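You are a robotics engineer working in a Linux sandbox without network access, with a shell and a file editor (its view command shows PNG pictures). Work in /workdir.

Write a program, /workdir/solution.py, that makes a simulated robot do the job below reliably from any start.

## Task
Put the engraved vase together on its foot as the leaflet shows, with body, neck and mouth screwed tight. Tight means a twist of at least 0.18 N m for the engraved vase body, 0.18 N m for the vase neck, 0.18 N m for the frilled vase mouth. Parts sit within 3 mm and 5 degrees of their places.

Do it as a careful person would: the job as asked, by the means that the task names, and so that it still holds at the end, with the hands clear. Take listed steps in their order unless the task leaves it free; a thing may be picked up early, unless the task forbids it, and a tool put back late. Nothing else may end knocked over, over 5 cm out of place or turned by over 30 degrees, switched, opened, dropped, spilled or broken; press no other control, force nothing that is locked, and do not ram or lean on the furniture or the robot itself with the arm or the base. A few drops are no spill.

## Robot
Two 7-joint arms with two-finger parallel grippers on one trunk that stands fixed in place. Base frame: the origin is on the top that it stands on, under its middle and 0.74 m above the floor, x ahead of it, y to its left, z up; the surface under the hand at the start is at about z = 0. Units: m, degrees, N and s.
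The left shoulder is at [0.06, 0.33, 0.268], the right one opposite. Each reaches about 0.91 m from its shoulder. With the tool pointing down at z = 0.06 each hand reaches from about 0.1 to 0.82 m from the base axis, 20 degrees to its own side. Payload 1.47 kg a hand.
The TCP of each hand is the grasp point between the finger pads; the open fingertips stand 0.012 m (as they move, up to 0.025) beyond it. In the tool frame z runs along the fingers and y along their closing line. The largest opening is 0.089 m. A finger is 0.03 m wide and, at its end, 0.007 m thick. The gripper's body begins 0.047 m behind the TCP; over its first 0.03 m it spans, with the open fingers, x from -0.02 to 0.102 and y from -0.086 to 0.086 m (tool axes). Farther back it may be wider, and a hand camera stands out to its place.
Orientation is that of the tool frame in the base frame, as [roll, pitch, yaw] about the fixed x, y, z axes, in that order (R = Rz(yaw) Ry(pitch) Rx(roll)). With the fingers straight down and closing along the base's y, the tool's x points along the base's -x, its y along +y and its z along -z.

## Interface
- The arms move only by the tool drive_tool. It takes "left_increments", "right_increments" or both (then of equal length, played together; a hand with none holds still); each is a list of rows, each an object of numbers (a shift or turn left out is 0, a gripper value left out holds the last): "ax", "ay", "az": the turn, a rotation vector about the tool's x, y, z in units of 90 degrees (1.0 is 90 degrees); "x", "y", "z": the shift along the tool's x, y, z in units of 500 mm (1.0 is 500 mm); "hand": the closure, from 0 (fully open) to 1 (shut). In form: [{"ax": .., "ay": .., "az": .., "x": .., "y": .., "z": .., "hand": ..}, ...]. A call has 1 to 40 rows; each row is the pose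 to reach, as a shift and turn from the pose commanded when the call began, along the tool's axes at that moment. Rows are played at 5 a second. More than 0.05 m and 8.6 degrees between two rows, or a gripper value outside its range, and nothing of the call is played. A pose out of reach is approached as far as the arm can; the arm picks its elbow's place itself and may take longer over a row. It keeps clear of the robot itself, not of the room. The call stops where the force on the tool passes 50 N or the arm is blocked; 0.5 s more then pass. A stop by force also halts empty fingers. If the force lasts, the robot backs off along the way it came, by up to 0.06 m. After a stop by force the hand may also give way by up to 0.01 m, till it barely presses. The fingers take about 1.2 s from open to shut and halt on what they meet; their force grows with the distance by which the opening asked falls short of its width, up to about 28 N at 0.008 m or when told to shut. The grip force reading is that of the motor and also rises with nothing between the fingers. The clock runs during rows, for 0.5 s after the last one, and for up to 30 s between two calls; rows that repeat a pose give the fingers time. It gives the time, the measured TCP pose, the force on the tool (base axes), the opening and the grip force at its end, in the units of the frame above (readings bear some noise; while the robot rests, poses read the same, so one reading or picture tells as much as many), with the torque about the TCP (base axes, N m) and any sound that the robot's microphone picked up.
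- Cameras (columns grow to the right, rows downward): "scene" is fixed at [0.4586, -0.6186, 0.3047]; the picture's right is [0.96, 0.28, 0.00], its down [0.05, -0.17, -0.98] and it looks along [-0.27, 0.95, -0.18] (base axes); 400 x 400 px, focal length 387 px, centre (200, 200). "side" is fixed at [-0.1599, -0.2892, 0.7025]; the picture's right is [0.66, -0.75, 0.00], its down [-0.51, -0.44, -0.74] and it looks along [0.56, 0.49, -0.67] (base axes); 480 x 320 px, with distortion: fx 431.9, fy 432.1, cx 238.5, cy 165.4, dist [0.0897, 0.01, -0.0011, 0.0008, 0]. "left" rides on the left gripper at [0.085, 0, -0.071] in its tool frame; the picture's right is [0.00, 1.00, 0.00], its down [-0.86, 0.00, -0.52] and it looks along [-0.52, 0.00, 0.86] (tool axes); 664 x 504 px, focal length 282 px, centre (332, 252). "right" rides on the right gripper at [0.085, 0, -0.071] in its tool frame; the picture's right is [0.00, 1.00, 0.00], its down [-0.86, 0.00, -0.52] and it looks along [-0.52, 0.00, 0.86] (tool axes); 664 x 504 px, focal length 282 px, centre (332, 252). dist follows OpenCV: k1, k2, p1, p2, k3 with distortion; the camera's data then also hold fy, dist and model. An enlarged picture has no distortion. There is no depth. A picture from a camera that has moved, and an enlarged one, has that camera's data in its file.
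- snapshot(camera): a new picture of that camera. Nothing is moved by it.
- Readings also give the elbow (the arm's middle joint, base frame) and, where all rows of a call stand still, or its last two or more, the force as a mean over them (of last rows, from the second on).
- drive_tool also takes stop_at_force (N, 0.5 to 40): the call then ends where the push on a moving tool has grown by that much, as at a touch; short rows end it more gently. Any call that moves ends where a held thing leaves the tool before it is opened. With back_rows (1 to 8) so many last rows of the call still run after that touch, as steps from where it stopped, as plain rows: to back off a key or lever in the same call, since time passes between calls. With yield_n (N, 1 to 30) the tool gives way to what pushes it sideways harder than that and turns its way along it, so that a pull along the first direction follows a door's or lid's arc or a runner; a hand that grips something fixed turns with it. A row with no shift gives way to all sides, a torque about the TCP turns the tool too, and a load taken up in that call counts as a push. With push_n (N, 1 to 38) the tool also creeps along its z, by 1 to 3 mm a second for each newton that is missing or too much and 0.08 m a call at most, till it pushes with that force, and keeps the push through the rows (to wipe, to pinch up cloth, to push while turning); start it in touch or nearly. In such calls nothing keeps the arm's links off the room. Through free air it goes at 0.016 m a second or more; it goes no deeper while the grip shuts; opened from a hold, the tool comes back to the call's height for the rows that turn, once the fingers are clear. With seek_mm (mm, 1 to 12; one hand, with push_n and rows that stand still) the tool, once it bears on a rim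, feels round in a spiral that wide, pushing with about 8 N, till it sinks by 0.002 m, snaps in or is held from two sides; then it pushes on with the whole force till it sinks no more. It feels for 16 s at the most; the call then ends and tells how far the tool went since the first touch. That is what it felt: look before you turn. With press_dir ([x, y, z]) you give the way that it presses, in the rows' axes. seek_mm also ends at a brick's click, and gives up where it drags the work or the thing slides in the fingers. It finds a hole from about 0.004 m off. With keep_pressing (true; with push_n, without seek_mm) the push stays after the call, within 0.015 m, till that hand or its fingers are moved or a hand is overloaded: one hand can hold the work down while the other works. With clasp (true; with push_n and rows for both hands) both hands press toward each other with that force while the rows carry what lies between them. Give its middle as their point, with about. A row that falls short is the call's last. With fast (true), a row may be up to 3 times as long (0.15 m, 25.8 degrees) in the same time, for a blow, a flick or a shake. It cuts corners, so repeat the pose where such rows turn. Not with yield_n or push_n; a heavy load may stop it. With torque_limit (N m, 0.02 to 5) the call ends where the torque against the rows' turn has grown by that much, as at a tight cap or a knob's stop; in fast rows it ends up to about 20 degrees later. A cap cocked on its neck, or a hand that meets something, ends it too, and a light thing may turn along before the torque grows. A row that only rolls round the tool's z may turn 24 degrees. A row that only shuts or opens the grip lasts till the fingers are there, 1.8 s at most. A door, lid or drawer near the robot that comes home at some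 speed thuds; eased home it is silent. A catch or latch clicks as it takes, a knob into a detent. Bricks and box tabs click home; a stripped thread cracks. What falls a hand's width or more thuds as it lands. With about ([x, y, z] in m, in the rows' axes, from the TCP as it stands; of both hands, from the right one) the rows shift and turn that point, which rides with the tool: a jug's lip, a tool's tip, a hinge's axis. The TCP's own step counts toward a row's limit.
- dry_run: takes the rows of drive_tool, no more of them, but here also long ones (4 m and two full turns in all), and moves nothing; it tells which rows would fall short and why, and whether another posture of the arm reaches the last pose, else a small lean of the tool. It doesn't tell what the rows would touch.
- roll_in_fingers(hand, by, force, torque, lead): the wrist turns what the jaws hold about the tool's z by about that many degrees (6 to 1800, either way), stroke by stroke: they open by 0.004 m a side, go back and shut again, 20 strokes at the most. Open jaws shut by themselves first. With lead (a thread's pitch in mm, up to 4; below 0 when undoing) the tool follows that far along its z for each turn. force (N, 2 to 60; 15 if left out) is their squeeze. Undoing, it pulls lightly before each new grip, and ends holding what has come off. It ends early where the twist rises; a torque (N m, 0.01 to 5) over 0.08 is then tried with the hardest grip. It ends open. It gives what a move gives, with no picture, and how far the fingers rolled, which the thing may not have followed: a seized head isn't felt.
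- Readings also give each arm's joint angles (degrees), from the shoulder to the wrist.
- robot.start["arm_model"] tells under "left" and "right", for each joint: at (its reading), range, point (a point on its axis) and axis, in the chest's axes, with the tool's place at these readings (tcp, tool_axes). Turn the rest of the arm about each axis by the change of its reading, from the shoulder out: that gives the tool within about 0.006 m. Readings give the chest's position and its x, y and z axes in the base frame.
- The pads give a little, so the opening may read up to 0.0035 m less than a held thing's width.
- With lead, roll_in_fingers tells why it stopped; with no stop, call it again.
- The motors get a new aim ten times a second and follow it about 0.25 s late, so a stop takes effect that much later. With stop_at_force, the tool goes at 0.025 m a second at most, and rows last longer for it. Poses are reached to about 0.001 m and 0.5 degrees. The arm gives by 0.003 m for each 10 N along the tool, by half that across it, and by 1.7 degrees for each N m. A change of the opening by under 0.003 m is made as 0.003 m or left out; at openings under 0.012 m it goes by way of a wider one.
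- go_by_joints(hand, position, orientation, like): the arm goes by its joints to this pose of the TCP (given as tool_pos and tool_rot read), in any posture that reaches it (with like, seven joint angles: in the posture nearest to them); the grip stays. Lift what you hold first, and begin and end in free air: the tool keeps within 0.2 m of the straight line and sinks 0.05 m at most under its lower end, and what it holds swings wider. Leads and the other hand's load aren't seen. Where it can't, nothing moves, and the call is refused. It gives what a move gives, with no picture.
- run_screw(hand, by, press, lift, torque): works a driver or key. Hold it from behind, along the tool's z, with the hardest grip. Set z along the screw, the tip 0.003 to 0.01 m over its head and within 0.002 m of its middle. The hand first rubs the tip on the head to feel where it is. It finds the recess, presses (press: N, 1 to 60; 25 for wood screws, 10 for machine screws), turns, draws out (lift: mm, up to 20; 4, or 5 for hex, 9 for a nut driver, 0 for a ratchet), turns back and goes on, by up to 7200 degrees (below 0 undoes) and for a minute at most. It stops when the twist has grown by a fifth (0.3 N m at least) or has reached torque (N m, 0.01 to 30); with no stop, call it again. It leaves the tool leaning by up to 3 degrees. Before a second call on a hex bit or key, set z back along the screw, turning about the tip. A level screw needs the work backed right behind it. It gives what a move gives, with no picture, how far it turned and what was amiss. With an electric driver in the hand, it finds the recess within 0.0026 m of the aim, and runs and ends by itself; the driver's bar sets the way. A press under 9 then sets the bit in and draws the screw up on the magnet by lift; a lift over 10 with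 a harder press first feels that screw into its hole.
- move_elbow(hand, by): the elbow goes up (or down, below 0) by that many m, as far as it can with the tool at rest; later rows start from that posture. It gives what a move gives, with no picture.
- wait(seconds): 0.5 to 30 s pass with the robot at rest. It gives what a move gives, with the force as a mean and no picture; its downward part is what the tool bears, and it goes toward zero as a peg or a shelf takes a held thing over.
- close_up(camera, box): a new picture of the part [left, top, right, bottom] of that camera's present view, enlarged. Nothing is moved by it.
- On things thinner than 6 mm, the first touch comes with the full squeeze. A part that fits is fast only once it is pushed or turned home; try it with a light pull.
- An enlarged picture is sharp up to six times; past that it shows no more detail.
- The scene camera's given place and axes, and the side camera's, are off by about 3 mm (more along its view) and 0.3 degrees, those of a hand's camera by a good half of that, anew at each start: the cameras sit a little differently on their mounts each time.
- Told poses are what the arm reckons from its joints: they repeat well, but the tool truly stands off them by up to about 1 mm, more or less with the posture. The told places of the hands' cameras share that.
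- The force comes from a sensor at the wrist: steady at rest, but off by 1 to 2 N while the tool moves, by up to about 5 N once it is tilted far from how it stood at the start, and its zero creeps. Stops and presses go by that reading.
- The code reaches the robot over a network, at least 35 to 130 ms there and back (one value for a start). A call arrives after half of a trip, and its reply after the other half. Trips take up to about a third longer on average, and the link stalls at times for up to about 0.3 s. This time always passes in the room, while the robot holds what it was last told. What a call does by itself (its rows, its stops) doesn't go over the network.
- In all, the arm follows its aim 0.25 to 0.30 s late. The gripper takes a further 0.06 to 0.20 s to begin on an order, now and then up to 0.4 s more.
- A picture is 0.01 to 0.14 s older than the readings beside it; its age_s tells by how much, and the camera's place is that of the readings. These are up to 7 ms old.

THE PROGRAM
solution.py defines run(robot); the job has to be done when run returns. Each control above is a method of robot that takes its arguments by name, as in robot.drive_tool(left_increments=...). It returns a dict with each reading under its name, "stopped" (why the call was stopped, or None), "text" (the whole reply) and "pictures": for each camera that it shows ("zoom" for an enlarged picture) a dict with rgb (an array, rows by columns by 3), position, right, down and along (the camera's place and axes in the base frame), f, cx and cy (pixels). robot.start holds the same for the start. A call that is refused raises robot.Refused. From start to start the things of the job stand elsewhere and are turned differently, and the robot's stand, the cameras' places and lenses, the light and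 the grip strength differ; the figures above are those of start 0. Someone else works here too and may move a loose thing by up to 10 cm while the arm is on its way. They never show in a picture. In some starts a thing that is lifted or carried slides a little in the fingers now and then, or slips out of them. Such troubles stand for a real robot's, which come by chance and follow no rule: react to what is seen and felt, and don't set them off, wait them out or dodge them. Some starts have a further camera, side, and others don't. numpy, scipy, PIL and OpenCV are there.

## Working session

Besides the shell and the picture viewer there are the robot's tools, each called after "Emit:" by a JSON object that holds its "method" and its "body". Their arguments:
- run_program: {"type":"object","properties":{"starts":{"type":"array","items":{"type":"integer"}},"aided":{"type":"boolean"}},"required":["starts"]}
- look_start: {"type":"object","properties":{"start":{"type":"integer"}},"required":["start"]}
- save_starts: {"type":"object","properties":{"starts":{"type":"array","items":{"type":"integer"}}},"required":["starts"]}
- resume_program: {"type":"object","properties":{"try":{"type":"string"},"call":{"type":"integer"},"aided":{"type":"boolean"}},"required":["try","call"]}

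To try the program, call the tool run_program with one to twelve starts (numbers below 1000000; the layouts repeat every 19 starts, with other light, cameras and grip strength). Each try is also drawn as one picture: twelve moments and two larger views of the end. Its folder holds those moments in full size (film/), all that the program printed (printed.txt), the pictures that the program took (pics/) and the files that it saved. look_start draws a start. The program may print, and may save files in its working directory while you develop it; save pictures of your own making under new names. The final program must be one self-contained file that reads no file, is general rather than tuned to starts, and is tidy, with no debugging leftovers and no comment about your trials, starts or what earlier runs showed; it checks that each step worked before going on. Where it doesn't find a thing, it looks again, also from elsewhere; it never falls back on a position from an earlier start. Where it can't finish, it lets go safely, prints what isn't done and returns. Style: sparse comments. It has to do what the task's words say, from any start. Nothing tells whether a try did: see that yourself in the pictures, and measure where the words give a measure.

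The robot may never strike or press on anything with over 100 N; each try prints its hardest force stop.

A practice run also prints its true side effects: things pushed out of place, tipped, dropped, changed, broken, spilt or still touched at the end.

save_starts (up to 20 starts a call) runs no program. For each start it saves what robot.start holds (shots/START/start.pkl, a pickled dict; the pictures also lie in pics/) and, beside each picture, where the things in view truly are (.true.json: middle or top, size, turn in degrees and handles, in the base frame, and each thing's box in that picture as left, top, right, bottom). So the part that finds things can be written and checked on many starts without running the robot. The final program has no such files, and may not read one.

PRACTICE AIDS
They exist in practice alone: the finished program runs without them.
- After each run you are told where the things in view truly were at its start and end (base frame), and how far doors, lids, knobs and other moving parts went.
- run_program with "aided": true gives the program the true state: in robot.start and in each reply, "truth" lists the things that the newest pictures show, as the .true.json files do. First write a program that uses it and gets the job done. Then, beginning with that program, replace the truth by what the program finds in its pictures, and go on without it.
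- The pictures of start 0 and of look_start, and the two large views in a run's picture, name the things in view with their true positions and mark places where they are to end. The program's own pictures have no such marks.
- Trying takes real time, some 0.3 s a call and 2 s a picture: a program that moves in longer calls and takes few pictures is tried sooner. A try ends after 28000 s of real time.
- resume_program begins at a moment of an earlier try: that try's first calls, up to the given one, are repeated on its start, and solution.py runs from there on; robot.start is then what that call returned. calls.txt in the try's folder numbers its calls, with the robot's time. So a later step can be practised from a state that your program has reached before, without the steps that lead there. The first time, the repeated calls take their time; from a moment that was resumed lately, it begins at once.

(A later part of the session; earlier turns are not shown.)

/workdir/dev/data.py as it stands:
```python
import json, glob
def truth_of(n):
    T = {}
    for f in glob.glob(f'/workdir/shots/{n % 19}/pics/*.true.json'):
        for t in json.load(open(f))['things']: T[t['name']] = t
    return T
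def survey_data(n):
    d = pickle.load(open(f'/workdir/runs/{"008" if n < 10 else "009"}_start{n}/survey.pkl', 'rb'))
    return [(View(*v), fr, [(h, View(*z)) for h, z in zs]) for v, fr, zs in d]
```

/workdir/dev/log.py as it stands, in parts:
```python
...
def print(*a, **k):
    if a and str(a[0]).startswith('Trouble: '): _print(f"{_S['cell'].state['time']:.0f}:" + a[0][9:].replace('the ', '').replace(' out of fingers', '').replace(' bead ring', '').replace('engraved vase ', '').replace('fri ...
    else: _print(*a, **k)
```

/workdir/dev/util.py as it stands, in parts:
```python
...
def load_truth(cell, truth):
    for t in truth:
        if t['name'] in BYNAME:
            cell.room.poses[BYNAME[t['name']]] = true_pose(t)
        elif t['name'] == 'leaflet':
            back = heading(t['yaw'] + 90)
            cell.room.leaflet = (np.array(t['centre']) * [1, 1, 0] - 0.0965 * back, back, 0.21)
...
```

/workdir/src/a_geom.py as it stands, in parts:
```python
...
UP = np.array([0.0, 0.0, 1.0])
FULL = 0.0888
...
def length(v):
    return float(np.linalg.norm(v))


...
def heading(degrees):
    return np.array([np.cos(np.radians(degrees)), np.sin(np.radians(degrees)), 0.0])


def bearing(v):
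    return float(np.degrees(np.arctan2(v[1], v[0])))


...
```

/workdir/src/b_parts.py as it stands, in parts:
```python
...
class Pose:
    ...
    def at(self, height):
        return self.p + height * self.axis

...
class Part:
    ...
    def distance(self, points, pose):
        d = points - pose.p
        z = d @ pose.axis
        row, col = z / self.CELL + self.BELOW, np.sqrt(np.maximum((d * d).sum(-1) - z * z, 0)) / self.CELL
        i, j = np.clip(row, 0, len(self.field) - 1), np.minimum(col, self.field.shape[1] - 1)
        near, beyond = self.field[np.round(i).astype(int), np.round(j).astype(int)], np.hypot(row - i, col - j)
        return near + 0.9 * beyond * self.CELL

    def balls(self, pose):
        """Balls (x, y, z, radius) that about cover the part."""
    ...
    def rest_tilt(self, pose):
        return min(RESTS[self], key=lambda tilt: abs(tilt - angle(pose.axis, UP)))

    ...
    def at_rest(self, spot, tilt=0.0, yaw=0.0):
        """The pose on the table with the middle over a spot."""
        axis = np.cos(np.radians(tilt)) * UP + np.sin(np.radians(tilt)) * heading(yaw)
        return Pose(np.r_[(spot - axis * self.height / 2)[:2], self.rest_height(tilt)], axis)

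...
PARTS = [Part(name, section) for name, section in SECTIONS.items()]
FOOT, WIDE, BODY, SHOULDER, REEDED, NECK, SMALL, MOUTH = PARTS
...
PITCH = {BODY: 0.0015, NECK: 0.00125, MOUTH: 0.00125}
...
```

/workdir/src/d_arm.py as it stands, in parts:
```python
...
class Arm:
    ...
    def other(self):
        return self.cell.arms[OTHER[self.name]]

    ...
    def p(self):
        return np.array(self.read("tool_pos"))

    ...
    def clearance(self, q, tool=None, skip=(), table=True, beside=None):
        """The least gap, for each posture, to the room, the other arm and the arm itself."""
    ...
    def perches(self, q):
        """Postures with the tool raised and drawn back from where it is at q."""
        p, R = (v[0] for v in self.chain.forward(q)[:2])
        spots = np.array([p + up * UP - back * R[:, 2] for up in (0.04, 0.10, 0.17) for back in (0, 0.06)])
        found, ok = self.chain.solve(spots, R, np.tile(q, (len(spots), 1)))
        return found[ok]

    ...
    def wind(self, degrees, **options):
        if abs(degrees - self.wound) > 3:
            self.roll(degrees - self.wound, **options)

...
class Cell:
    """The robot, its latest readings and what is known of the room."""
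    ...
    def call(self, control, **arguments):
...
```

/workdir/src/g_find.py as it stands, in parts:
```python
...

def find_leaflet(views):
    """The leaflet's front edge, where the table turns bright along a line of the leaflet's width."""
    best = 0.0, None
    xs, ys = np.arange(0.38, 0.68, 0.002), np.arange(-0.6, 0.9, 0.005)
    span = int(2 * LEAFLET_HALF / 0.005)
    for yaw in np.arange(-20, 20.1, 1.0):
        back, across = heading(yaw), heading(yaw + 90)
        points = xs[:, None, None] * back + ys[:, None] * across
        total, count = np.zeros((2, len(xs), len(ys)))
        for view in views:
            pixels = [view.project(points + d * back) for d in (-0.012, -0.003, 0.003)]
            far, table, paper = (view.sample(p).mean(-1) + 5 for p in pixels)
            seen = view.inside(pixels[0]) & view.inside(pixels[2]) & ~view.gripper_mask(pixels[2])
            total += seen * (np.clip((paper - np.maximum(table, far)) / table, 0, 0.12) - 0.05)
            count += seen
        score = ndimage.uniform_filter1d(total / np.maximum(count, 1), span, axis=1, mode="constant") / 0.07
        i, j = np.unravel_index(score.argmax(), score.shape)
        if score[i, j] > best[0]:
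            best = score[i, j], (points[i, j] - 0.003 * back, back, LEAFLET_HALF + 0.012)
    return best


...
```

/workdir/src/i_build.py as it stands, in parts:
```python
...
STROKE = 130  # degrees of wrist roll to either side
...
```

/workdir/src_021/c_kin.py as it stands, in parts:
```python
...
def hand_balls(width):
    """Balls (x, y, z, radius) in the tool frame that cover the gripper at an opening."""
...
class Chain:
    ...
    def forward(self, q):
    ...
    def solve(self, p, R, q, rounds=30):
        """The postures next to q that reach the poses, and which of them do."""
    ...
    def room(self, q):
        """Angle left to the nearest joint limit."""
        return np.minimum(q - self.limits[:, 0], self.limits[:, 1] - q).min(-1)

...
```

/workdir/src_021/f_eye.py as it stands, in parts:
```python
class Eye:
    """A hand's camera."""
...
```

```bash
cd /workdir && cat src/i_build.py; cat dev/util.py dev/log.py dev/hard.py dev/p1.py dev/ed.py lg.sh
```

```text
# ---------------------------------------------------------------- putting together

TIGHT, ENOUGH = 0.32, 0.23  # N m: the twist aimed at, and the least that is accepted
STROKE = 130  # degrees of wrist roll to either side
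# For tightening: the TCP's height over the part's underside, the part's width, and the push (N).
# The body is pushed by the palm on its rod, so that the table holds the foot; the neck on its flare.
FIRM_GRIP = {BODY: (0.111, 0.0574, 35), NECK: (0.0295, 0.031, 14), MOUTH: (0.045, 0.0584, 0)}


def over_vase(arm, spot, part, least=0.003):
    """The ways to wait over the vase, from where a part can be lowered onto its seat."""
    grip = Grip.from_above(part)
    low, high = (height + grip.pose.p[2] for height in (SEAT[part], TIP[part] + 0.05))
    return overhead(arm, spot, low, high, grip.opening, [arm.cell.room.vase, part], least)


def side_hold(spot, yaw, dip):
    R = frame(turn(heading(yaw + 90), dip) @ heading(yaw), UP)
    return spot + 0.098 * UP - 0.01 * R[:, 2], R


def side_holds(arm, spot, beside, skip, least=0.003):
    """The ways to hold the vase's body from the side, while the other arm is in the posture beside."""
    choices = [(yaw, dip) for yaw in range(0, 360, 15) for dip in (2, 10)]
    targets = [(*side_hold(spot, yaw, dip), dip / 20) for yaw, dip in choices]
    return [(cost, choices[i], q) for cost, i, q in arm.plan(targets, HOVER + 0.02, hand_balls(FULL), skip, least, beside)]


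def team(cell, spot, part, skip, least=0.003):
    """The arm best placed to screw a part, its ways, and those of the other arm to hold the body; or None."""
    teams = []
    for arm in cell.arms.values():
        for way in over_vase(arm, spot, part, least)[:1]:
            holds = side_holds(arm.other, spot, way[2], skip, least)
            if holds:
                teams.append((way[0] + holds[0][0], arm, [way], holds))
    return min(teams, key=lambda entry: entry[0])[1:] if teams else None


def good_site(cell, spot):
    gone = [part for part in PARTS if part not in (SMALL, MOUTH)]
    return (all(any(over_vase(arm, spot, part, least) for arm in cell.arms.values())
                for part, least in ((WIDE, 0.005), (BODY, 0.02))) and team(cell, spot, NECK, gone, 0.02))


def site_foot(cell):
    """Leaves the foot where both arms can work at it."""
    spot = cell.room.poses[FOOT].p
    if not good_site(cell, spot):
        spots = free_spots(cell, FOOT, spot, [[arm] for arm in cell.arms.values()])
        shift(cell, FOOT, [entry for entry in spots if good_site(cell, entry[0])])


def look_down(arm, shape, pose, height_error):
    """Measures an upright shape below the hand from two sides. Ends with the wrist wound back."""
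    rims = shape.rims(pose)
    views = []
    for roll in (-STROKE + 110, -STROKE):
        arm.wind(roll)
        views.append(arm.eye.close(rims[rims[:, 2] > pose.p[2] + shape.height - 0.06], 0.012))
    screens = {view: [(arm.held, arm.in_hand.out_of(*view.tool))] for view in views if arm.held}
    slides = [Sweep(view, pose.at(shape.height), 1800, 0.014).slide(shape, pose, screens.get(view, ())) for view in views]
    guesses = [found for found, _ in slides] + [Pose(np.mean([found.p for found, _ in slides], 0))]
    error = np.array([0.005, 0.005, height_error])
    return max((fit(views, shape, guess, near(guess, error, 0.2), 0.002, screens) for guess in guesses),
               key=lambda result: result[1])


def find_vase(arm):
    room = arm.cell.room
    pose, score = look_down(arm, room.vase, room.poses[room.vase], 0.001)
    if score < 0.3:
        raise VaseGone("the vase is not where it was")
    room.poses[room.vase] = room.vase.at_rest(pose.at(room.vase.height))
    return room.poses[room.vase]


def check_on_vase(arm, part, proud):
    """Sees that a part is on the vase, no more than proud (m) over its seat. Gives its pose."""
    room = arm.cell.room
    pose, score = look_down(arm, part, Pose(room.poses[room.vase].at(SEAT[part] + proud / 4)), 0.004)
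    if score < 0.25 or not -0.004 < pose.p[2] - SEAT[part] < proud:
        raise VaseGone(f"the {part.name} is not on its seat")
    room.poses[room.vase] = room.vase.at_rest(pose.at(part.height / 2))
    return pose


def lower_on_stud(arm):
    """Slips the held part over the stud, till it rests on its seat or on the thread."""
    part = arm.held

    def entered():
        return TIP[part] - arm.in_hand.out_of(arm.p, arm.R).p[2] > 0.0035

    for attempt in range(4):
        vase = find_vase(arm)
        look_in_hand(arm)
        waiting = arm.p
        p, R = tool_for(arm, Pose(vase.at(TIP[part] + 0.004)))
        arm.way_out = Grip.from_above(part).opening, 0.06
        arm.line(p + 0.01 * UP, R)
        arm.line(p, R)
        lowest = p[2] - (TIP[part] - SEAT[part] + 0.012)
        push(arm, np.r_[p[:2], lowest], 4)
        if not entered():
            look_in_hand(arm)
        if not entered() and attempt > 1:
            arm.drive(arm.rows((0, 0, 0)) * 3, push_n=3, seek_mm=3)
            push(arm, np.r_[arm.p[:2], lowest], 4)
        if entered():
            return
        arm.line(arm.p + 0.008 * UP, step=0.001)
        arm.line(np.r_[arm.p[:2], waiting[2]])
        arm.way_out = None
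    raise Trouble(f"the {part.name} does not go onto the stud")


def start_thread(arm, part):
    """Gives a part that was just set on its thread a first turn about its own axis."""
    axis, middle = -arm.in_hand.axis, arm.in_hand.p - arm.in_hand.axis * arm.in_hand.p[2] / arm.in_hand.axis[2]
    arm.drive(arm.rows((0, 0, 0), 2 * STROKE * axis, swing=8.3), push_n=4, about=middle.tolist())
    arm.cell.turn_left -= 2 * STROKE


def put_on(cell, part):
    room = cell.room
    proud = 0.006 if part in PITCH else 0.0025
    if part is WIDE and room.vase is FOOT:
        site_foot(cell)
    ways = {arm: over_vase(arm, room.poses[room.vase].p, part) for arm in cell.arms.values()}
    if room.vase is BUILT[part]:
        arm = by_cost(ways)[0][0]
        hover(arm, ways[arm])
        try:
            check_on_vase(arm, part, proud)
            room.poses.pop(part, None)
            return
        except VaseGone:
            if part not in room.poses:
                raise
    if part not in room.poses:
        raise Trouble(f"the {part.name} has not been found")
    cell.turn_left = THREAD
    arm = fetch(cell, part, {arm: found[0][0] for arm, found in ways.items() if found})
    room.built_up_to(PARTS[PARTS.index(part) - 1])
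    arm.take_up(ways[arm])
    lower_on_stud(arm)
    arm.held = None
    room.built_up_to(part)
    arm.way_out = arm.way_out[0], room.vase.height + 0.045 - arm.p[2]
    if part in PITCH:
        start_thread(arm, part)
    arm.back_out()
    check_on_vase(arm, part, proud)


def hover(arm, ways):
    arm.jaws(FULL)
    arm.take_up(ways)


def hold_body(arm, ways):
    """Holds the vase's body from the side."""
    room = arm.cell.room
    vase = room.vase
    arm.jaws(FULL)
    choice = arm.take_up(ways, alone=False)
    pose = room.poses[vase]
    view = arm.eye.at(vase, pose)
    guess = Sweep(view, pose.at(0.1), 1800, 0.008).slide(vase, pose)[0]
    pose, score = fit([view], vase, guess, near(pose, 0.003, 0.2), 0.002)
    if score < 0.33:
        raise VaseGone("the vase is not where it was")
    p, R = side_hold(pose.at(0.1) * [1, 1, 0], *choice)
    arm.way_out = FULL, HOVER + 0.02
    arm.line(p - 0.06 * R[:, 2], R)
    push(arm, p, 5, 0.005)
    if length(arm.p - p) > 0.003 or not 0.045 < arm.jaws(0.035) < 0.06:
        raise Trouble("the hand did not get hold of the vase's body")


def lean(arm, lift, felt, p, z):
    """A small step up or down under a load, which also takes the tool back to the place p and the direction z."""
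    aside = (p - arm.p + 0.0002 * felt) * [1, 1, 0]
    arm.line(arm.p + aside + lift * UP, align(arm.R[:, 2], z) @ arm.R)


def bear_down(arm, force, unloaded):
    """Presses straight down on the vase."""
    p, z = arm.p, arm.R[:, 2]
    for _ in range(20):
        felt = np.array(arm.read("force")) - unloaded
        if felt[2] > force - 2:
            break
        lean(arm, -min(0.0003 * (force - felt[2]), 0.002), felt, p, z)


def ease_off(arm, unloaded):
    """Takes the push off the vase and lets go of it. Gives the place where it was held."""
    p, z = arm.p, arm.R[:, 2]
    for _ in range(12):
        felt = np.array(arm.read("force")) - unloaded
        if felt[2] < 4:
            break
        lean(arm, min(0.0003 * felt[2], 0.003), felt, p, z)
    arm.jaws(arm.way_out[0])
    arm.line(arm.p + 0.004 * UP)
    return p


def take_hold(arm, part, pose, reach, width, roll=-STROKE):
    """Grips a part on the vase with the wrist wound to roll. Gives the force and the twist felt before."""
    arm.wind(roll)
    p = pose.at(reach)
    arm.line(np.r_[p[:2], arm.p[2]], align(arm.R[:, 2], -UP) @ arm.R, width=width + 0.018)
    arm.way_out = width + 0.018, arm.cell.room.vase.height + 0.045 - p[2]
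    push(arm, p, 5, 0.004)
    unloaded = np.array(arm.read("force")), arm.read("wrist_torque")[2]
    if length(arm.p - p) > 0.004 or not -0.006 < arm.jaws(width - 0.012) - width < 0.008:
        raise Trouble(f"the fingers missed the {part.name}")
    return unloaded


def steady(arm):
    """Whether the wrist's torque is free of the chatter that lets the foot creep round."""
    torques = [arm.cell.call("wait", seconds=0.5 + 0.037 * i)[f"{arm.name}_wrist_torque"] for i in range(4)]
    return np.std(torques, axis=0).max() < 0.05


def draw_tight(arm, lead, unloaded):
    """Turns on in small steps till the twist is there, grows no more or the wrist is at its end. Gives the twist."""
    twists = [0.0]
    while twists[-1] < TIGHT and arm.wound < STROKE and sum(twist > 0.13 for twist in twists) < 14:
        degrees = 3.0 if twists[-1] > 0.1 else 6.0
        arm.roll(degrees, 3, lead * degrees)
        twists.append(arm.read("wrist_torque")[2] - unloaded)
    return max(twists) if steady(arm) else 0.0


def screw_home(arm, part, pose):
    """Runs a part down its thread, tightens it, and gives the twist reached."""
    cell, grip, lead = arm.cell, Grip.from_above(part), PITCH[part] / 360
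    reach, width, force = FIRM_GRIP[part]

    def move_on(degrees, p):
        cell.turn_left -= degrees
        return Pose(np.r_[p[:2], max(pose.p[2] - lead * degrees, SEAT[part] - 0.001)])

    spare = -30 if part is BODY else 50
    while cell.turn_left > spare + 5:
        unloaded = take_hold(arm, part, pose, grip.pose.p[2] - 0.003, grip.width)
        degrees = min(cell.turn_left - spare, 2 * STROKE)
        if part is BODY:
            arm.roll(degrees, 15, push_n=6)
        elif arm.roll(degrees, 15, lead * degrees, torque_limit=0.12)["stopped"]:
            cell.turn_left = 0
        pose = move_on(degrees, ease_off(arm, unloaded[0]))
    best = 0.0
    for roll in (-STROKE, -40, -100, 20, -70, -10):
        unloaded = take_hold(arm, part, pose, reach, width, roll)
        bear_down(arm, force, unloaded[0])
        twist = draw_tight(arm, lead, unloaded[1]) if steady(arm) else 0.0
        pose = move_on(arm.wound - roll, ease_off(arm, unloaded[0]))
        if twist >= 0.9 * TIGHT or min(twist, best) >= ENOUGH:
            return max(best, twist)
        best = max(best, twist)
    return best


def tighten(cell, part):
    room = cell.room
    spot = room.poses[room.vase].p
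    if part is BODY:
        arm, ways = by_cost({arm: over_vase(arm, spot, part) for arm in cell.arms.values()})[0]
        hover(arm, ways)
    else:
        chosen = team(cell, spot, part, [room.vase])
        if not chosen:
            raise Trouble("the arms can't both get at the vase")
        arm, ways, holds = chosen
        hover(arm, ways)
        check_on_vase(arm, part, 0.006)
        hold_body(arm.other, holds)
    twist = screw_home(arm, part, check_on_vase(arm, part, 0.006))
    arm.back_out()
    arm.other.back_out()
    if twist < ENOUGH:
        raise Trouble(f"the {part.name} took a twist of only {twist:.2f} N m")
    check_on_vase(arm, part, 0.0025)


# ---------------------------------------------------------------- the job

def look_round(cell, _):
    wanted = [part for part in PARTS if part not in cell.room.poses]
    if wanted:
        survey(cell, wanted, wanted)
    if FOOT not in cell.room.poses:
        raise VaseGone("the vase foot was not found")
    for arm in cell.arms.values():
        calibrate(arm)


def lay_aside(arm):
    """Frees a hand that still holds a part."""
    part = arm.held
    try:
        put_down(arm, standing(free_spots(arm.cell, part, arm.p, [[arm]])))
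    except Trouble:
        arm.back_out()
        if arm.held:
            spot = free_spots(arm.cell, part, arm.p, [[arm]])[0][0]
            pose = arm.in_hand.out_of(arm.p, arm.R)
            arm.line(arm.p + (spot - pose.at(part.height / 2)) * [1, 1, 0])
            push(arm, arm.p - (part.rims(pose)[:, 2].min() + 0.01) * UP, 4, 0.003)
            arm.cell.room.poses[part], arm.held = part.at_rest(spot), None
            arm.way_out = FULL, HOVER
    arm.back_out()


def let_go(cell):
    for arm in sorted(cell.arms.values(), key=lambda arm: arm.R[2, 2]):
        arm.back_out()
        if arm.held:
            lay_aside(arm)


def recover(cell, part, step, trouble):
    """Frees the hands and finds out where things are now."""
    room = cell.room
    let_go(cell)
    loose = PARTS[PARTS.index(part) + (step is not put_on):]
    gone = isinstance(trouble, VaseGone)
    needed = [room.vase] * gone + [part] * (step is put_on and (gone or room.vase is not BUILT[part]))
    if step is look_round:
        needed = loose
    found = survey(cell, loose + [room.vase] * (gone or room.vase is FOOT), needed)
    if step is put_on and part in needed and part not in found:
        room.poses.pop(part, None)
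        room.built_up_to(part)


def persist(cell, step, part):
    """Tries a step again and again; gives what kept it from working, or None."""
    troubles = []
    while len(troubles) < 16 and sum(isinstance(trouble, VaseGone) for trouble in troubles) < 5:
        cell.whim = min(0.25 * len(troubles), 1.5)
        try:
            if troubles:
                recover(cell, part, step, troubles[-1])
            step(cell, part)
            return None
        except (Trouble, ArithmeticError, LookupError, ValueError, cv2.error) as error:
            troubles.append(error)
            print(f"Trouble: {error}")
    return troubles[-1]


def run(robot):
    cell = Cell(robot)
    steps = [(look_round, FOOT, "find the parts")]
    for part in PARTS[1:]:
        steps.append((put_on, part, f"put on the {part.name}"))
        if part in PITCH:
            steps.append((tighten, part, f"screw the {part.name} tight"))
    while steps and not persist(cell, *steps[0][:2]):
        steps.pop(0)
    try:
        let_go(cell)
        for arm in cell.arms.values():
            arm.retire()
    except Trouble as trouble:
        print(f"Trouble: {trouble}")
    print("Not done: " + "; ".join(text for _, _, text in steps) if steps else "The vase is together and tight.")


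import pickle
np.set_printoptions(precision=4, suppress=True, linewidth=160)
BYNAME = {p.name: p for p in PARTS}
def true_pose(t):
    part = BYNAME[t['name']]
    tl = np.radians(t['tilt'])
    axis = np.cos(tl) * UP + np.sin(tl) * heading(t['yaw']) * (-1 if part is BODY else 1)
    return Pose(np.array(t['centre']) - axis * part.height / 2, axis)
def load_truth(cell, truth):
    for t in truth:
        if t['name'] in BYNAME:
            cell.room.poses[BYNAME[t['name']]] = true_pose(t)
        elif t['name'] == 'leaflet':
            back = heading(t['yaw'] + 90)
            cell.room.leaflet = (np.array(t['centre']) * [1, 1, 0] - 0.0965 * back, back, 0.21)
def proj(pic, P):
    d = np.asarray(P) - pic['position']; z = d @ pic['along']
    return np.stack([pic['cx'] + pic['f'] * (d @ pic['right']) / z, pic['cy'] + pic['f'] * (d @ pic['down']) / z], -1)
def dzoom(cell, cam, pic, P, size):
    H, W = pic['rgb'].shape[:2]
    u, v = proj(pic, P); half = max(H / 12, size * pic['f'] / ((P - pic['position']) @ pic['along'])); hw = half * W / H
    u = np.clip(u, hw, W - hw); v = np.clip(v, half, H - half)
    return cell.call('close_up', camera=cam, box=[int(u - hw), int(v - half), int(u + hw), int(v + half)])['pictures']['zoom']
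def overlay(view, items, size=None):
    im = (255 * (view.rgb / 255.) ** 0.75).astype('u1').copy()
    for part, pose, *scr in items:
        t = Trace(view, part, pose, scr[0] if scr else ())
        for (u, v), o in zip(t.pixels, t.outline):
            cv2.circle(im, (int(u * 16), int(v * 16)), 12 if t.scale > 2500 else 4, (0, 255, 255) if o else (255, 0, 255), -1, cv2.LINE_AA, 4)
    return im if size is None else cv2.resize(im, size, interpolation=cv2.INTER_AREA)
def sheet(ims, cols, name):
    ims = list(ims)
    while len(ims) % cols: ims.append(np.zeros_like(ims[0]))
    cv2.imwrite(name, np.vstack([np.hstack(ims[i:i + cols]) for i in range(0, len(ims), cols)])[:, :, ::-1])
def label(im, text):
    cv2.putText(im, text, (2, 12), 0, 0.42, (255, 255, 0), 1); return im
import time, traceback
_L = open('log.txt', 'w'); _S = dict(cell=None, fits=[], n=0, depth=0, calls=0)
class _Stop(BaseException): pass
def log(*a):
    c = _S['cell']; print(f"{c.state['time'] if c else 0:7.1f} #{_S['calls']}", '  ' * _S['depth'], *a, file=_L, flush=True)
def mm(v): return np.round(np.asarray(v) * 1000, 1)
_call = Cell.call
def _logged(self, control, **k):
    _S['cell'] = self; _S['calls'] += 1
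    if self.state['time'] > _S.get('limit', 1600): raise _Stop()
    try: r = _call(self, control, **k)
    except Trouble as t:
        log('CALL', control, 'raised', t); raise
    h = k.get('hand') or next((x for x in HANDS if x + '_increments' in k), None)
    if h:
        a = self.arms[h]; o = {x: (np.round(y, 4).tolist()) for x, y in k.items() if 'increments' not in x and x not in ('hand', 'position', 'like', 'orientation', 'about')}
        rows = k.get(h + '_increments'); last = ''
        if rows: last = f"n{len(rows)} d={mm([rows[-1].get(x,0)/2 for x in 'xyz'])} az={rows[-1].get('az',0)*90:.1f}" + (f" w={(1-rows[-1]['hand'])*88.8:.0f}" if 'hand' in rows[-1] else '')
        extra = [l[:150] for l in r['text'].split('\n') if l and not l.startswith(('left_', 'right_', 'chest', 'time', 'left joints', 'right joints', 'stopped in row', 'truth'))]
        log('.', h[0], control[:5], last, o or '', '->', mm(a.p), a.read('tool_rot'), f"j7={a.wound:.0f} F={a.read('force')} T={a.read('wrist_torque')} w={a.width*1000:.1f} g={a.read('gripper_force')}", (r['stopped'] or '')[:90], extra or '')
        if extra and any(w in ' '.join(extra) for w in ('crack', 'thud')): print('SOUND', self.state['time'], extra)
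    return r
Cell.call = _logged
_fit = fit
def fit(views, part, pose, prior, reach=0.002, screens=()):
    r = _fit(views, part, pose, prior, reach, screens); _S['fits'].append((views, part, r[0], r[1], screens)); return r
def _truth(part):
    c = _S['cell']; name = FOOT.name if part.name == 'vase' else part.name
    t = [t for t in c.state.get('truth', []) if t['name'] == name]
    return (t[0]['centre'], t[0]['yaw'], t[0]['tilt']) if t else ''
def _desc(x):
    return x.name if hasattr(x, 'name') else f"({mm(x.p)} {np.round(x.axis,3)})" if isinstance(x, Pose) else '' if isinstance(x, (list, Cell, dict, View)) else '' if 'object at' in str(x) or 'function' in str(x) else str(x)[:60]
def _wrap(name, pictures=False):
    f = globals()[name]
    def g(*a, **k):
        if pictures: _S['fits'] = []
        else: log('>', name, *[_desc(x) for x in a])
        _S['depth'] += 1; r = None
        try:
            r = f(*a, **k); return r
        except Exception as e:
            if not getattr(e, 'seen', 0):
                e.seen = 1; log('!!', name, repr(e), '' if isinstance(e, Trouble) else traceback.format_exc())
            raise
        finally:
            _S['depth'] -= 1
            if pictures and _S['fits']:
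                views, part, pose, score, scr = max(_S['fits'], key=lambda x: x[3]); _S['n'] += 1
                log(f"[{_S['n']}]", name, part.name, _desc(pose), [round(x[3], 2) for x in _S['fits']], 'centre', mm(pose.at(part.height / 2)), 'true', _truth(part), 'in hand ' + _desc(a[0].in_hand) if name == 'look_in_hand' else '')
                ims = [overlay(v, [(part, pose, scr.get(v, ()) if isinstance(scr, dict) else scr)]) for v in views]
                cv2.imwrite(f"n{_S['n']:03d}.jpg", np.hstack(ims)[:, :, ::-1], [cv2.IMWRITE_JPEG_QUALITY, 80])
            elif name in ('screw_home',): log('<', name, r); print(a[1].name[-5:], 'twist', r and round(r, 2), end='; ')
            elif name == 'scan' and r is not None: log('<', {p.name[:10]: mm(q.at(p.height / 2))[:2].tolist() for p, q in r.items()}, np.round(_S['cell'].room.leaflet[0], 3))
            elif name == 'calibrate': log('<', mm(a[0].eye.mount[:3]), np.degrees(a[0].eye.mount[3:]).round(2))
    globals()[name] = g
for _n in 'survey scan calibrate pick put_down shift fetch site_foot lower_on_stud put_on tighten screw_home draw_tight recover lay_aside look_round'.split(): _wrap(_n)
for _n in 'look_at look_in_hand look_down hold_body'.split(): _wrap(_n, True)
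_run = run
def run(robot):
    try: _run(robot)
    except _Stop: print('DEV LIMIT')
    print('t', _S['cell'].state['time'])
_print = print
def print(*a, **k):
    if a and str(a[0]).startswith('Trouble: '): _print(f"{_S['cell'].state['time']:.0f}:" + a[0][9:].replace('the ', '').replace(' out of fingers', '').replace(' bead ring', '').replace('engraved vase ', '').replace('frilled vase ', '')[:70], end='; ')
    else: _print(*a, **k)
TIGHT = 0.7; ENOUGH = 0.1
import sys,time; sys.path.insert(0,'/workdir')
from lib import *
def mk(n):
    class Rb: start=pickle.load(open(f'/workdir/shots/{n}/start.pkl','rb'))
    cell=Cell(Rb); load_truth(cell, truth_of(n).values()); return cell
if __name__=='__main__':
  for n in range(int(sys.argv[1]),19,2):
    t0=time.time(); cell=mk(n); room=cell.room; spot=room.poses[FOOT].p
    g=good_site(cell,spot)
    out=f'{n} foot {spot[:2]} site {bool(g)} '
    if g: out+=f'{g[0].name} {g[1][0][0]:.2f} hold {g[2][0][0]:.2f} {g[2][0][1]} q={np.degrees(g[2][0][2]).round()}'
    else:
        sp=free_spots(cell,FOOT,spot,[[a] for a in cell.arms.values()])
        out+=str([(s[:2],round(c,1),bool(good_site(cell,s))) for s,c in sp[:3]])
    out+=' cal '+str([[p.name[:4] for p in (REEDED,WIDE,SMALL,FOOT,SHOULDER) if overhead(a,room.poses[p].p,p.height+.05,p.height+.15)] for a in cell.arms.values()])
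    print(out, round(time.time()-t0,1), flush=True)
def sub(path, old, new, count=1):
    s=open(path).read(); assert old in s, (path, old); open(path,'w').write(s.replace(old,new,count))
def block(path, start, end, new):
    s=open(path).read(); i=s.index(start); j=s.index(end,i) if end else len(s); open(path,'w').write(s[:i]+new+s[j:])
A,B,C,D,E_,F,G,H,I=[f'/workdir/src/{n}.py' for n in 'a_geom b_parts c_kin d_arm e_view f_eye g_find h_hand i_build'.split()]
#!/bin/bash
# lg.sh RUN : outline of a log ; lg.sh RUN from to : calls between sim times
f=/workdir/runs/$1/log.txt
if [ -z "$2" ]; then grep -v '^ *[0-9.]* #[0-9]* *\. ' $f | grep -v '> survey\|> scan\|> fetch\|> site\|< {\|> calib' | sed 's/   */ /g; s/ centre .* true/ true/; s/engraved vase //; s/ bead ring//;s/frilled vase //' | cut -c1-${W:-170}
else awk -v a=$2 -v b=$3 '$1>=a && $1<=b' $f | sed 's/   */ /g; s/stopped in row/STOP/; s/(left hand)//; s/(right hand)//; s/the force on the tool changed.*/force/; s/the torque grew.*/torque/; s/stop_at_force/saf/; s/torque_limit/tl/; s/ drive//; s/, /,/g' | cut -c1-${W:-220}; fi
```

```bash
cd /workdir && cat lib.py && cat > dev/fake.py <<'EOF'
"""Kinematic stand-in: checks planning only. usage: fake.py mode first last [step]"""
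import sys,time,linecache,traceback; sys.path.insert(0,'/workdir')
import lib
from lib import *
G=Cell.call.__globals__
class Fake:
    class Refused(Exception): pass
    def __init__(s,n):
        s.start=pickle.load(open(f'/workdir/shots/{n}/start.pkl','rb')); s.t=0; s.warn=[]; s.moves=0; s.joint=0
    def set(s,h,q,w=None):
        a=s.cell.arms[h]; p,R=(v[0] for v in a.chain.forward(q)[:2])
        r={f'{h}_joint angles':np.degrees(q).tolist(),f'{h}_tool_pos':p.tolist(),f'{h}_tool_rot':Rotation.from_matrix(R).as_euler('xyz',degrees=True).tolist(),'stopped':None}
        if w is not None: r[f'{h}_grip_width']=w
        return r
    def go_by_joints(s,hand,position,orientation,like):
        a=s.cell.arms[hand]; s.moves+=1; s.joint+=np.abs(a.q-np.radians(like)).max()
        return s.set(hand,np.radians(like))
    def wait(s,seconds): return {'stopped':None}
    def drive_tool(s,left_increments=None,right_increments=None,about=(0,0,0),**k):
        h='left' if left_increments else 'right'; rows=left_increments or right_increments
        a=s.cell.arms[h]; p0,R0,q=a.p,a.R,a.q; w=None; lp,lR=p0,R0; about=np.array(about)
        for r in rows:
            D=Rotation.from_rotvec(np.radians(90*np.array([r['ax'],r['ay'],r['az']]))).as_matrix()
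            R=R0@D; p=p0+R0@(0.5*np.array([r['x'],r['y'],r['z']])+about-D@about)
            v=Rotation.from_matrix(lR.T@R).as_rotvec(degrees=True)
            if length(p-lp)>0.05 or length(v)>(24 if length(v[:2])<1e-6 else 8.6): s.note('row too long'); raise s.Refused('row')
            lp,lR=p,R
            q2,ok=a.chain.solve(p,R,q,30)
            if not ok[0] or np.abs(q2[0]-q).max()>0.8: s.note(f'ik {h} {np.degrees(q2[0]).round()}')
            q=q2[0]
            if 'hand' in r: w=(1-r['hand'])*FULL
        gap=a.clearance(q,hand_balls(a.width if w is None else w),list(s.cell.room.poses),False)[0]
        if gap<-0.001: s.note(f'gap {gap:.3f}')
        return s.set(h,q,w)
    def note(s,t):
        w=[f.name for f in traceback.extract_stack() if f.name in 'pick put_down calibrate hand_over lower_on_stud hold_body take_hold screw_home start_thread look_down back_out lay_aside'.split()]
        t='/'.join(w)+':'+t
        if not any(x.split(':')[0]==t.split(':')[0] for x in s.warn): s.warn.append(t)
_jaws=Arm.jaws
def jaws(self,width):
    f=sys._getframe(1); line=linecache.getline('/tmp/lib_src.py',f.f_lineno)
    if '- 0.012' in line: width+=0.012
    if '0.035' in line: width=0.052
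    return _jaws(self,width)
Arm.jaws=jaws
Eye.at=Eye.close=Eye.whole=lambda *a,**k:None
def _cal(self,*a): self.calibrated=True
Eye.calibrate=_cal
G['look_at']=lambda arm,part: arm.cell.room.poses[part]
G['look_in_hand']=lambda arm: None
def look_down(arm,shape,pose,e):
    arm.wind(-20); arm.wind(-STROKE); return pose,1.0
G['look_down']=look_down
class Sw:
    def __init__(s,*a):pass
    def slide(s,part,pose,*a): return pose,1
G['Sweep']=Sw; G['fit']=lambda v,part,pose,*a:(pose,1.0)
G['bear_down']=lambda *a:None; G['draw_tight']=lambda *a:0.35; G['steady']=lambda a:True
G['find_leaflet']=lambda v:(0,None)
G['scan']=lambda arm,view,wanted:{p:(arm.cell.room.poses.get(p) or arm.cell.robot.true[p]) for p in wanted if p in arm.cell.robot.true}
_push=G['push']
def push(arm,goal,force,step=0.001):
    if sys._getframe(1).f_code.co_name=='lower_on_stud':
        goal=goal+(0.012+0.004*(arm.held in PITCH))*UP
    if sys._getframe(1).f_code.co_name=='put_down' and step<0.001: goal=goal+0.004*UP
    return _push(arm,goal,force,step)
G['push']=push
_shift=G['shift']
def shift(cell,part,spots):
    cell.robot.shifts.append(part.name.split()[-1 if 'vase' in part.name else 0]); return _shift(cell,part,spots)
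G['shift']=shift
def trial(n,mode,seed=0):
    rb=Fake(n); rb.shifts=[]; out=[]; rng=np.random.default_rng(seed*100+n)
    class C(Cell):
        def __init__(s,r):
            Cell.__init__(s,r); r.cell=s
            for a in s.arms.values(): s.state.update(r.set(a.name,a.q))
            load_truth(s,truth_of(n).values())
            def place(part,tilt,far):
                for _ in range(200):
                    old=s.room.poses[part]; c=old.at(part.height/2)+far*heading(rng.uniform(0,360))
                    new=part.at_rest(c,part.rest_tilt(old) if tilt is None else tilt,bearing(old.axis) if tilt is None else rng.uniform(0,360))
                    b=part.balls(new)[:,:3]
                    if s.room.distance(b,[part]).min()>0.02 and min(np.linalg.norm((b-a.base)[:,:2],axis=1).min() for a in s.arms.values())>0.09 and b[:,0].min()>0.03:
                        s.room.poses[part]=new; out.append(f'{part.name}@{c[:2].round(2)}/{tilt}'); return
            if 'm' in mode: place(PARTS[rng.integers(8)],None,0.095)
            if 'd' in mode:
                part,tilt=[(MOUTH,66.9),(MOUTH,180),(SHOULDER,180),(BODY,84.7),(NECK,99.9)][rng.integers(5)]
                place(part,tilt,rng.uniform(0,0.12))
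            r.true=dict(s.room.poses); s.room.poses={}
    G['Cell']=C; G['print']=lambda *a:out.append(str(a[0]).replace('Trouble: ','')[:60])
    t=time.time()
    try: G['run'](rb)
    except Exception: out.append(traceback.format_exc()[-400:])
    G['Cell']=Cell
    o=[]; [o.append(x) for x in out if x not in o]
    print(n,seed,f'{time.time()-t:.0f}s moves {rb.moves} {rb.joint:.0f}',rb.shifts,'|'.join(o).replace('The vase is together and tight.','OK'),len(out),rb.warn or '',flush=True)
if __name__=='__main__':
    for k in range(*map(int,sys.argv[2:])): trial(k%19,sys.argv[1],k//19)
EOF
```

```text
import glob
for _f in sorted(glob.glob('/workdir/src/*.py'))+['/workdir/dev/util.py','/workdir/dev/data.py']:
    exec(compile(open(_f).read(),_f,'exec'))
```

```bash
cd /workdir && sed -i "s#linecache.getline('/tmp/lib_src.py',f.f_lineno)#linecache.getline(f.f_code.co_filename,f.f_lineno)#" dev/fake.py && export OMP_NUM_THREADS=1 OPENBLAS_NUM_THREADS=1 && (timeout 550 python3 dev/fake.py n 0 19 2 > /tmp/f0.txt 2>&1 & timeout 550 python3 dev/fake.py n 1 19 2 > /tmp/f1.txt 2>&1; wait; cat /tmp/f0.txt /tmp/f1.txt | cut -c1-420)
```

```text
0 0 39s moves 166 169 ['wide', 'body'] the engraved vase body does not go onto the stud|Not done: put on the engraved vase body; screw the engraved  17 
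2 0 30s moves 202 188 ['body'] the engraved vase body does not go onto the stud|Not done: put on the engraved vase body; screw the engraved  17 
4 0 26s moves 91 112 ['body'] the engraved vase body does not go onto the stud|Not done: put on the engraved vase body; screw the engraved  17 
6 0 28s moves 102 113 ['body'] the engraved vase body does not go onto the stud|Not done: put on the engraved vase body; screw the engraved  17 
8 0 25s moves 86 102 ['body'] the engraved vase body does not go onto the stud|Not done: put on the engraved vase body; screw the engraved  17 
10 0 34s moves 142 155 ['foot', 'body'] the engraved vase body does not go onto the stud|Not done: put on the engraved vase body; screw the engraved  17 
12 0 53s moves 111 124 ['body', 'body'] the engraved vase body does not go onto the stud|Not done: put on the engraved vase body; screw the engraved  17 
14 0 30s moves 133 136 ['body'] the engraved vase body does not go onto the stud|Not done: put on the engraved vase body; screw the engraved  17 
16 0 23s moves 110 124 ['body'] the engraved vase body does not go onto the stud|Not done: put on the engraved vase body; screw the engraved  17 
18 0 33s moves 106 116 ['body'] the engraved vase body does not go onto the stud|Not done: put on the engraved vase body; screw the engraved  17 
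1 0 35s moves 143 155 ['body'] the engraved vase body does not go onto the stud|Not done: put on the engraved vase body; screw the engraved  17 
3 0 40s moves 160 149 ['body', 'body'] the engraved vase body does not go onto the stud|Not done: put on the engraved vase body; screw the engraved  17 
5 0 28s moves 160 181 ['body'] the engraved vase body does not go onto the stud|Not done: put on the engraved vase body; screw the engraved  17 
7 0 23s moves 113 129 ['body'] the engraved vase body does not go onto the stud|Not done: put on the engraved vase body; screw the engraved  17 ['lower_on_stud/look_down:gap -0.028', 'lower_on_stud:gap -0.034']
9 0 31s moves 107 113 ['body'] the engraved vase body does not go onto the stud|Not done: put on the engraved vase body; screw the engraved  17 
11 0 24s moves 134 115 ['body'] the engraved vase body does not go onto the stud|Not done: put on the engraved vase body; screw the engraved  17 
13 0 28s moves 194 184 ['body'] the engraved vase body does not go onto the stud|Not done: put on the engraved vase body; screw the engraved  17 
15 0 26s moves 122 133 ['body'] the engraved vase body does not go onto the stud|Not done: put on the engraved vase body; screw the engraved  17 
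17 0 29s moves 99 105 ['body'] the engraved vase body does not go onto the stud|Not done: put on the engraved vase body; screw the engraved  17 
```

```bash
cd /workdir && sed -i "s#goal+(0.012+0.004\*#goal+(0.008+0.004*#" dev/fake.py && cat > fk.sh <<'EOF'
#!/bin/bash
# fk.sh mode first last
cd /workdir; export OMP_NUM_THREADS=1 OPENBLAS_NUM_THREADS=1
timeout ${T:-560} python3 dev/fake.py $1 $2 $3 2 > /tmp/f0.txt 2>&1 & timeout ${T:-560} python3 dev/fake.py $1 $(($2+1)) $3 2 > /tmp/f1.txt 2>&1; wait; cat /tmp/f0.txt /tmp/f1.txt | cut -c1-420
EOF
chmod +x fk.sh; ./fk.sh n 0 19
```

```text
0 0 23s moves 77 69 ['wide', 'body', 'neck', 'neck'] OK 1 
2 0 15s moves 70 70 ['body', 'neck'] OK 1 
4 0 33s moves 78 76 ['body', 'neck', 'neck'] OK 1 
6 0 62s moves 104 88 ['body', 'neck', 'neck', 'mouth'] OK 1 
8 0 40s moves 96 82 ['body', 'neck', 'neck'] no clear way for the right arm|OK 2 ['screw_home/take_hold:gap -0.004', 'screw_home:gap -0.003', 'back_out:gap -0.002']
10 0 28s moves 81 82 ['foot', 'body', 'neck'] OK 1 
12 0 59s moves 95 91 ['body', 'body', 'neck', 'neck'] OK 1 
14 0 28s moves 70 73 ['body', 'neck'] OK 1 
16 0 33s moves 77 74 ['body', 'neck', 'mouth'] OK 1 ['screw_home/take_hold:gap -0.002', 'screw_home:gap -0.002', 'back_out:gap -0.002']
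18 0 29s moves 68 69 ['body', 'reeded', 'neck'] OK 1 
1 0 69s moves 93 92 ['body', 'neck'] OK 1 
3 0 52s moves 104 87 ['body', 'body', 'neck', 'neck'] OK 1 
5 0 40s moves 71 66 ['body', 'neck'] no clear way for the right arm|OK 2 
7 0 36s moves 68 75 ['body', 'neck', 'mouth'] OK 1 ['lower_on_stud/look_down:gap -0.002', 'lower_on_stud:gap -0.007', 'look_down:gap -0.013', ':gap -0.013', 'screw_home/take_hold:gap -0.002', 'screw_home:gap -0.002']
9 0 20s moves 64 68 ['body', 'neck'] OK 1 
11 0 17s moves 87 80 ['body', 'reeded', 'neck'] OK 1 
13 0 29s moves 86 83 ['body', 'neck', 'neck', 'mouth'] OK 1 
15 0 24s moves 77 75 ['body', 'shoulder', 'neck', 'mouth'] OK 1 ['look_down:gap -0.008', ':gap -0.008']
17 0 20s moves 68 67 ['body', 'neck'] OK 1 
```

```bash
cd /workdir && python3 - <<'EOF'
from dev.ed import *
sub('dev/fake.py',"            lp,lR=p,R\n","            lp,lR=p,R\n            if length(v[:2])<2: q=q+np.r_[np.zeros(6),a.chain.roll_sense*np.radians(v[2])]\n")
sub('dev/fake.py',"G['print']=lambda *a:out.append(str(a[0]).replace('Trouble: ','')[:60])","G['print']=lambda *a:out.append(str(a[0]).replace('Trouble: ','')[:60]+(''.join('/'+f.name for f in traceback.extract_tb(sys.exc_info()[2])[1:]) if sys.exc_info()[2] else ''))")
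EOF
export OMP_NUM_THREADS=1 OPENBLAS_NUM_THREADS=1; (for n in 5 7 16; do python3 dev/fake.py n $n $((n+1)); done & for n in 8 15; do python3 dev/fake.py n $n $((n+1)); done; wait)
```

```text
5 0 43s moves 69 66 ['body', 'neck'] no clear way for the right arm/retire/travel/route|OK 2 
8 0 60s moves 98 82 ['body', 'neck', 'neck'] OK 1 
7 0 38s moves 67 77 ['body', 'neck', 'mouth'] OK 1 
15 0 24s moves 75 74 ['body', 'shoulder', 'neck', 'mouth'] OK 1 
16 0 35s moves 75 74 ['body', 'neck', 'mouth'] OK 1 
```

```bash
cd /workdir && cat > /tmp/t1.py <<'EOF'
import sys; sys.path.insert(0,'/workdir'); sys.path.insert(0,'/workdir/dev')
from fake import *
_r=Arm.route
def route(self,goal):
    t=time.time()
    try: r=_r(self,goal)
    except NoWay:
        print('FAIL',self.name,np.degrees(self.q).round(),np.degrees(goal).round(),self.p,self.R[:,2],self.clearance(np.array([self.q,goal])),'other',np.degrees(self.other.q).round(),{p.name:v.p for p,v in self.cell.room.poses.items()},self.cell.room.leaflet,len(self.perches(self.q)),self.clearance(self.perches(self.q)),time.time()-t,file=sys.stderr); raise
    if len(r)>2: print(self.name,len(r),round(time.time()-t,1),np.degrees(self.q).round(),np.degrees(goal).round(),file=sys.stderr)
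    return r
Arm.route=route
trial(int(sys.argv[1]),'n')
EOF
export OMP_NUM_THREADS=1; python3 /tmp/t1.py 5 2>&1 | cut -c1-700
```

```text
right 3 0.2 [ 10.   8.  -0. 137.  28.  69.  25.] [ 84.  58. -47.  89.  14. 106. 147.]
FAIL left [-60. -12.   0. 128.   0.  62.   0.] [ 63.  21.   0. 111.  -0.  49.   3.] [0.2684 0.691  0.241 ] [ 0.0173  0.0302 -0.9994] [0.1022 0.0434] other [-60. -12.   0. 128.   0.  62.   0.] {'small bead ring': array([0.389 , 0.224 , 0.0005]), 'frilled vase mouth': array([0.44, 0.44, 0.  ]), 'vase': array([0.225, 0.126, 0.   ]), 'vase neck': array([ 0.3 , -0.15,  0.  ])} (array([0.5425, 0.053 , 0.    ]), array([1., 0., 0.]), 0.21) 6 [0.0999 0.0954 0.0954 0.0896 0.0885 0.0807] 3.9240012168884277
right 3 3.5 [-60. -12.   0. 128.   0.  62.   0.] [   9.   53.   25.   99.   49.   92. -144.]
right 3 0.1 [   9.   53.   25.   99.   49.   92. -144.] [ 59.  42.   0.  79.  -0.  59. -61.]
right 3 0.2 [  70.    2.   -0.  109.    0.   70. -130.] [-60. -12.   0. 128.   0.  62.   0.]
FAIL right [-60. -12.   0. 128.   0.  62.   0.] [   9.   53.   25.   99.   49.   92. -144.] [ 0.2683 -0.6908  0.241 ] [ 0.0174 -0.0301 -0.9994] [0.1022 0.0179] other [ 51. -43.   0. 138.   0.  85. 130.] {'vase': array([0.225, 0.126, 0.   ])} (array([0.5425, 0.053 , 0.    ]), array([1., 0., 0.]), 0.21) 6 [0.0999 0.0954 0.0954 0.0895 0.0884 0.0806] 3.985008478164673
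FAIL right [-60. -12.   0. 128.   0.  62.   0.] [  -5.   60.   43.  100.   37.   83. -136.] [ 0.2683 -0.6908  0.241 ] [ 0.0174 -0.0301 -0.9994] [0.1022 0.0179] other [ 51. -43.   0. 138.   0.  85. 130.] {'vase': array([0.225, 0.126, 0.   ])} (array([0.5425, 0.053 , 0.    ]), array([1., 0., 0.]), 0.21) 6 [0.0999 0.0954 0.0954 0.0895 0.0884 0.0806] 3.3839945793151855
FAIL right [  32.   49.   -4.   97.   65.  106. -151.] [-60. -12.   0. 128.   0.  62.   0.] [0.3115 0.076  0.1015] [-0.8655  0.4997 -0.0349] [0.0179 0.1022] other [-60. -12.   0. 128.   0.  62.   0.] {'vase': array([0.225, 0.126, 0.   ])} (array([0.5425, 0.053 , 0.    ]), array([1., 0., 0.]), 0.21) 6 [ 0.0387 -0.0044  0.0465  0.015   0.0403  0.0091] 4.392165422439575
FAIL right [  32.   49.   -4.   97.   65.  106. -151.] [-60. -12.   0. 128.   0.  62.   0.] [0.3115 0.076  0.1015] [-0.8655  0.4997 -0.0349] [0.0179 0.1022] other [-60. -12.   0. 128.   0.  62.   0.] {'vase': array([0.225, 0.126, 0.   ])} (array([0.5425, 0.053 , 0.    ]), array([1., 0., 0.]), 0.21) 6 [ 0.0387 -0.0044  0.0465  0.015   0.0403  0.0091] 4.6371095180511475
5 0 43s moves 69 66 ['body', 'neck'] no clear way for the right arm/retire/travel/route/route|OK 2 
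```

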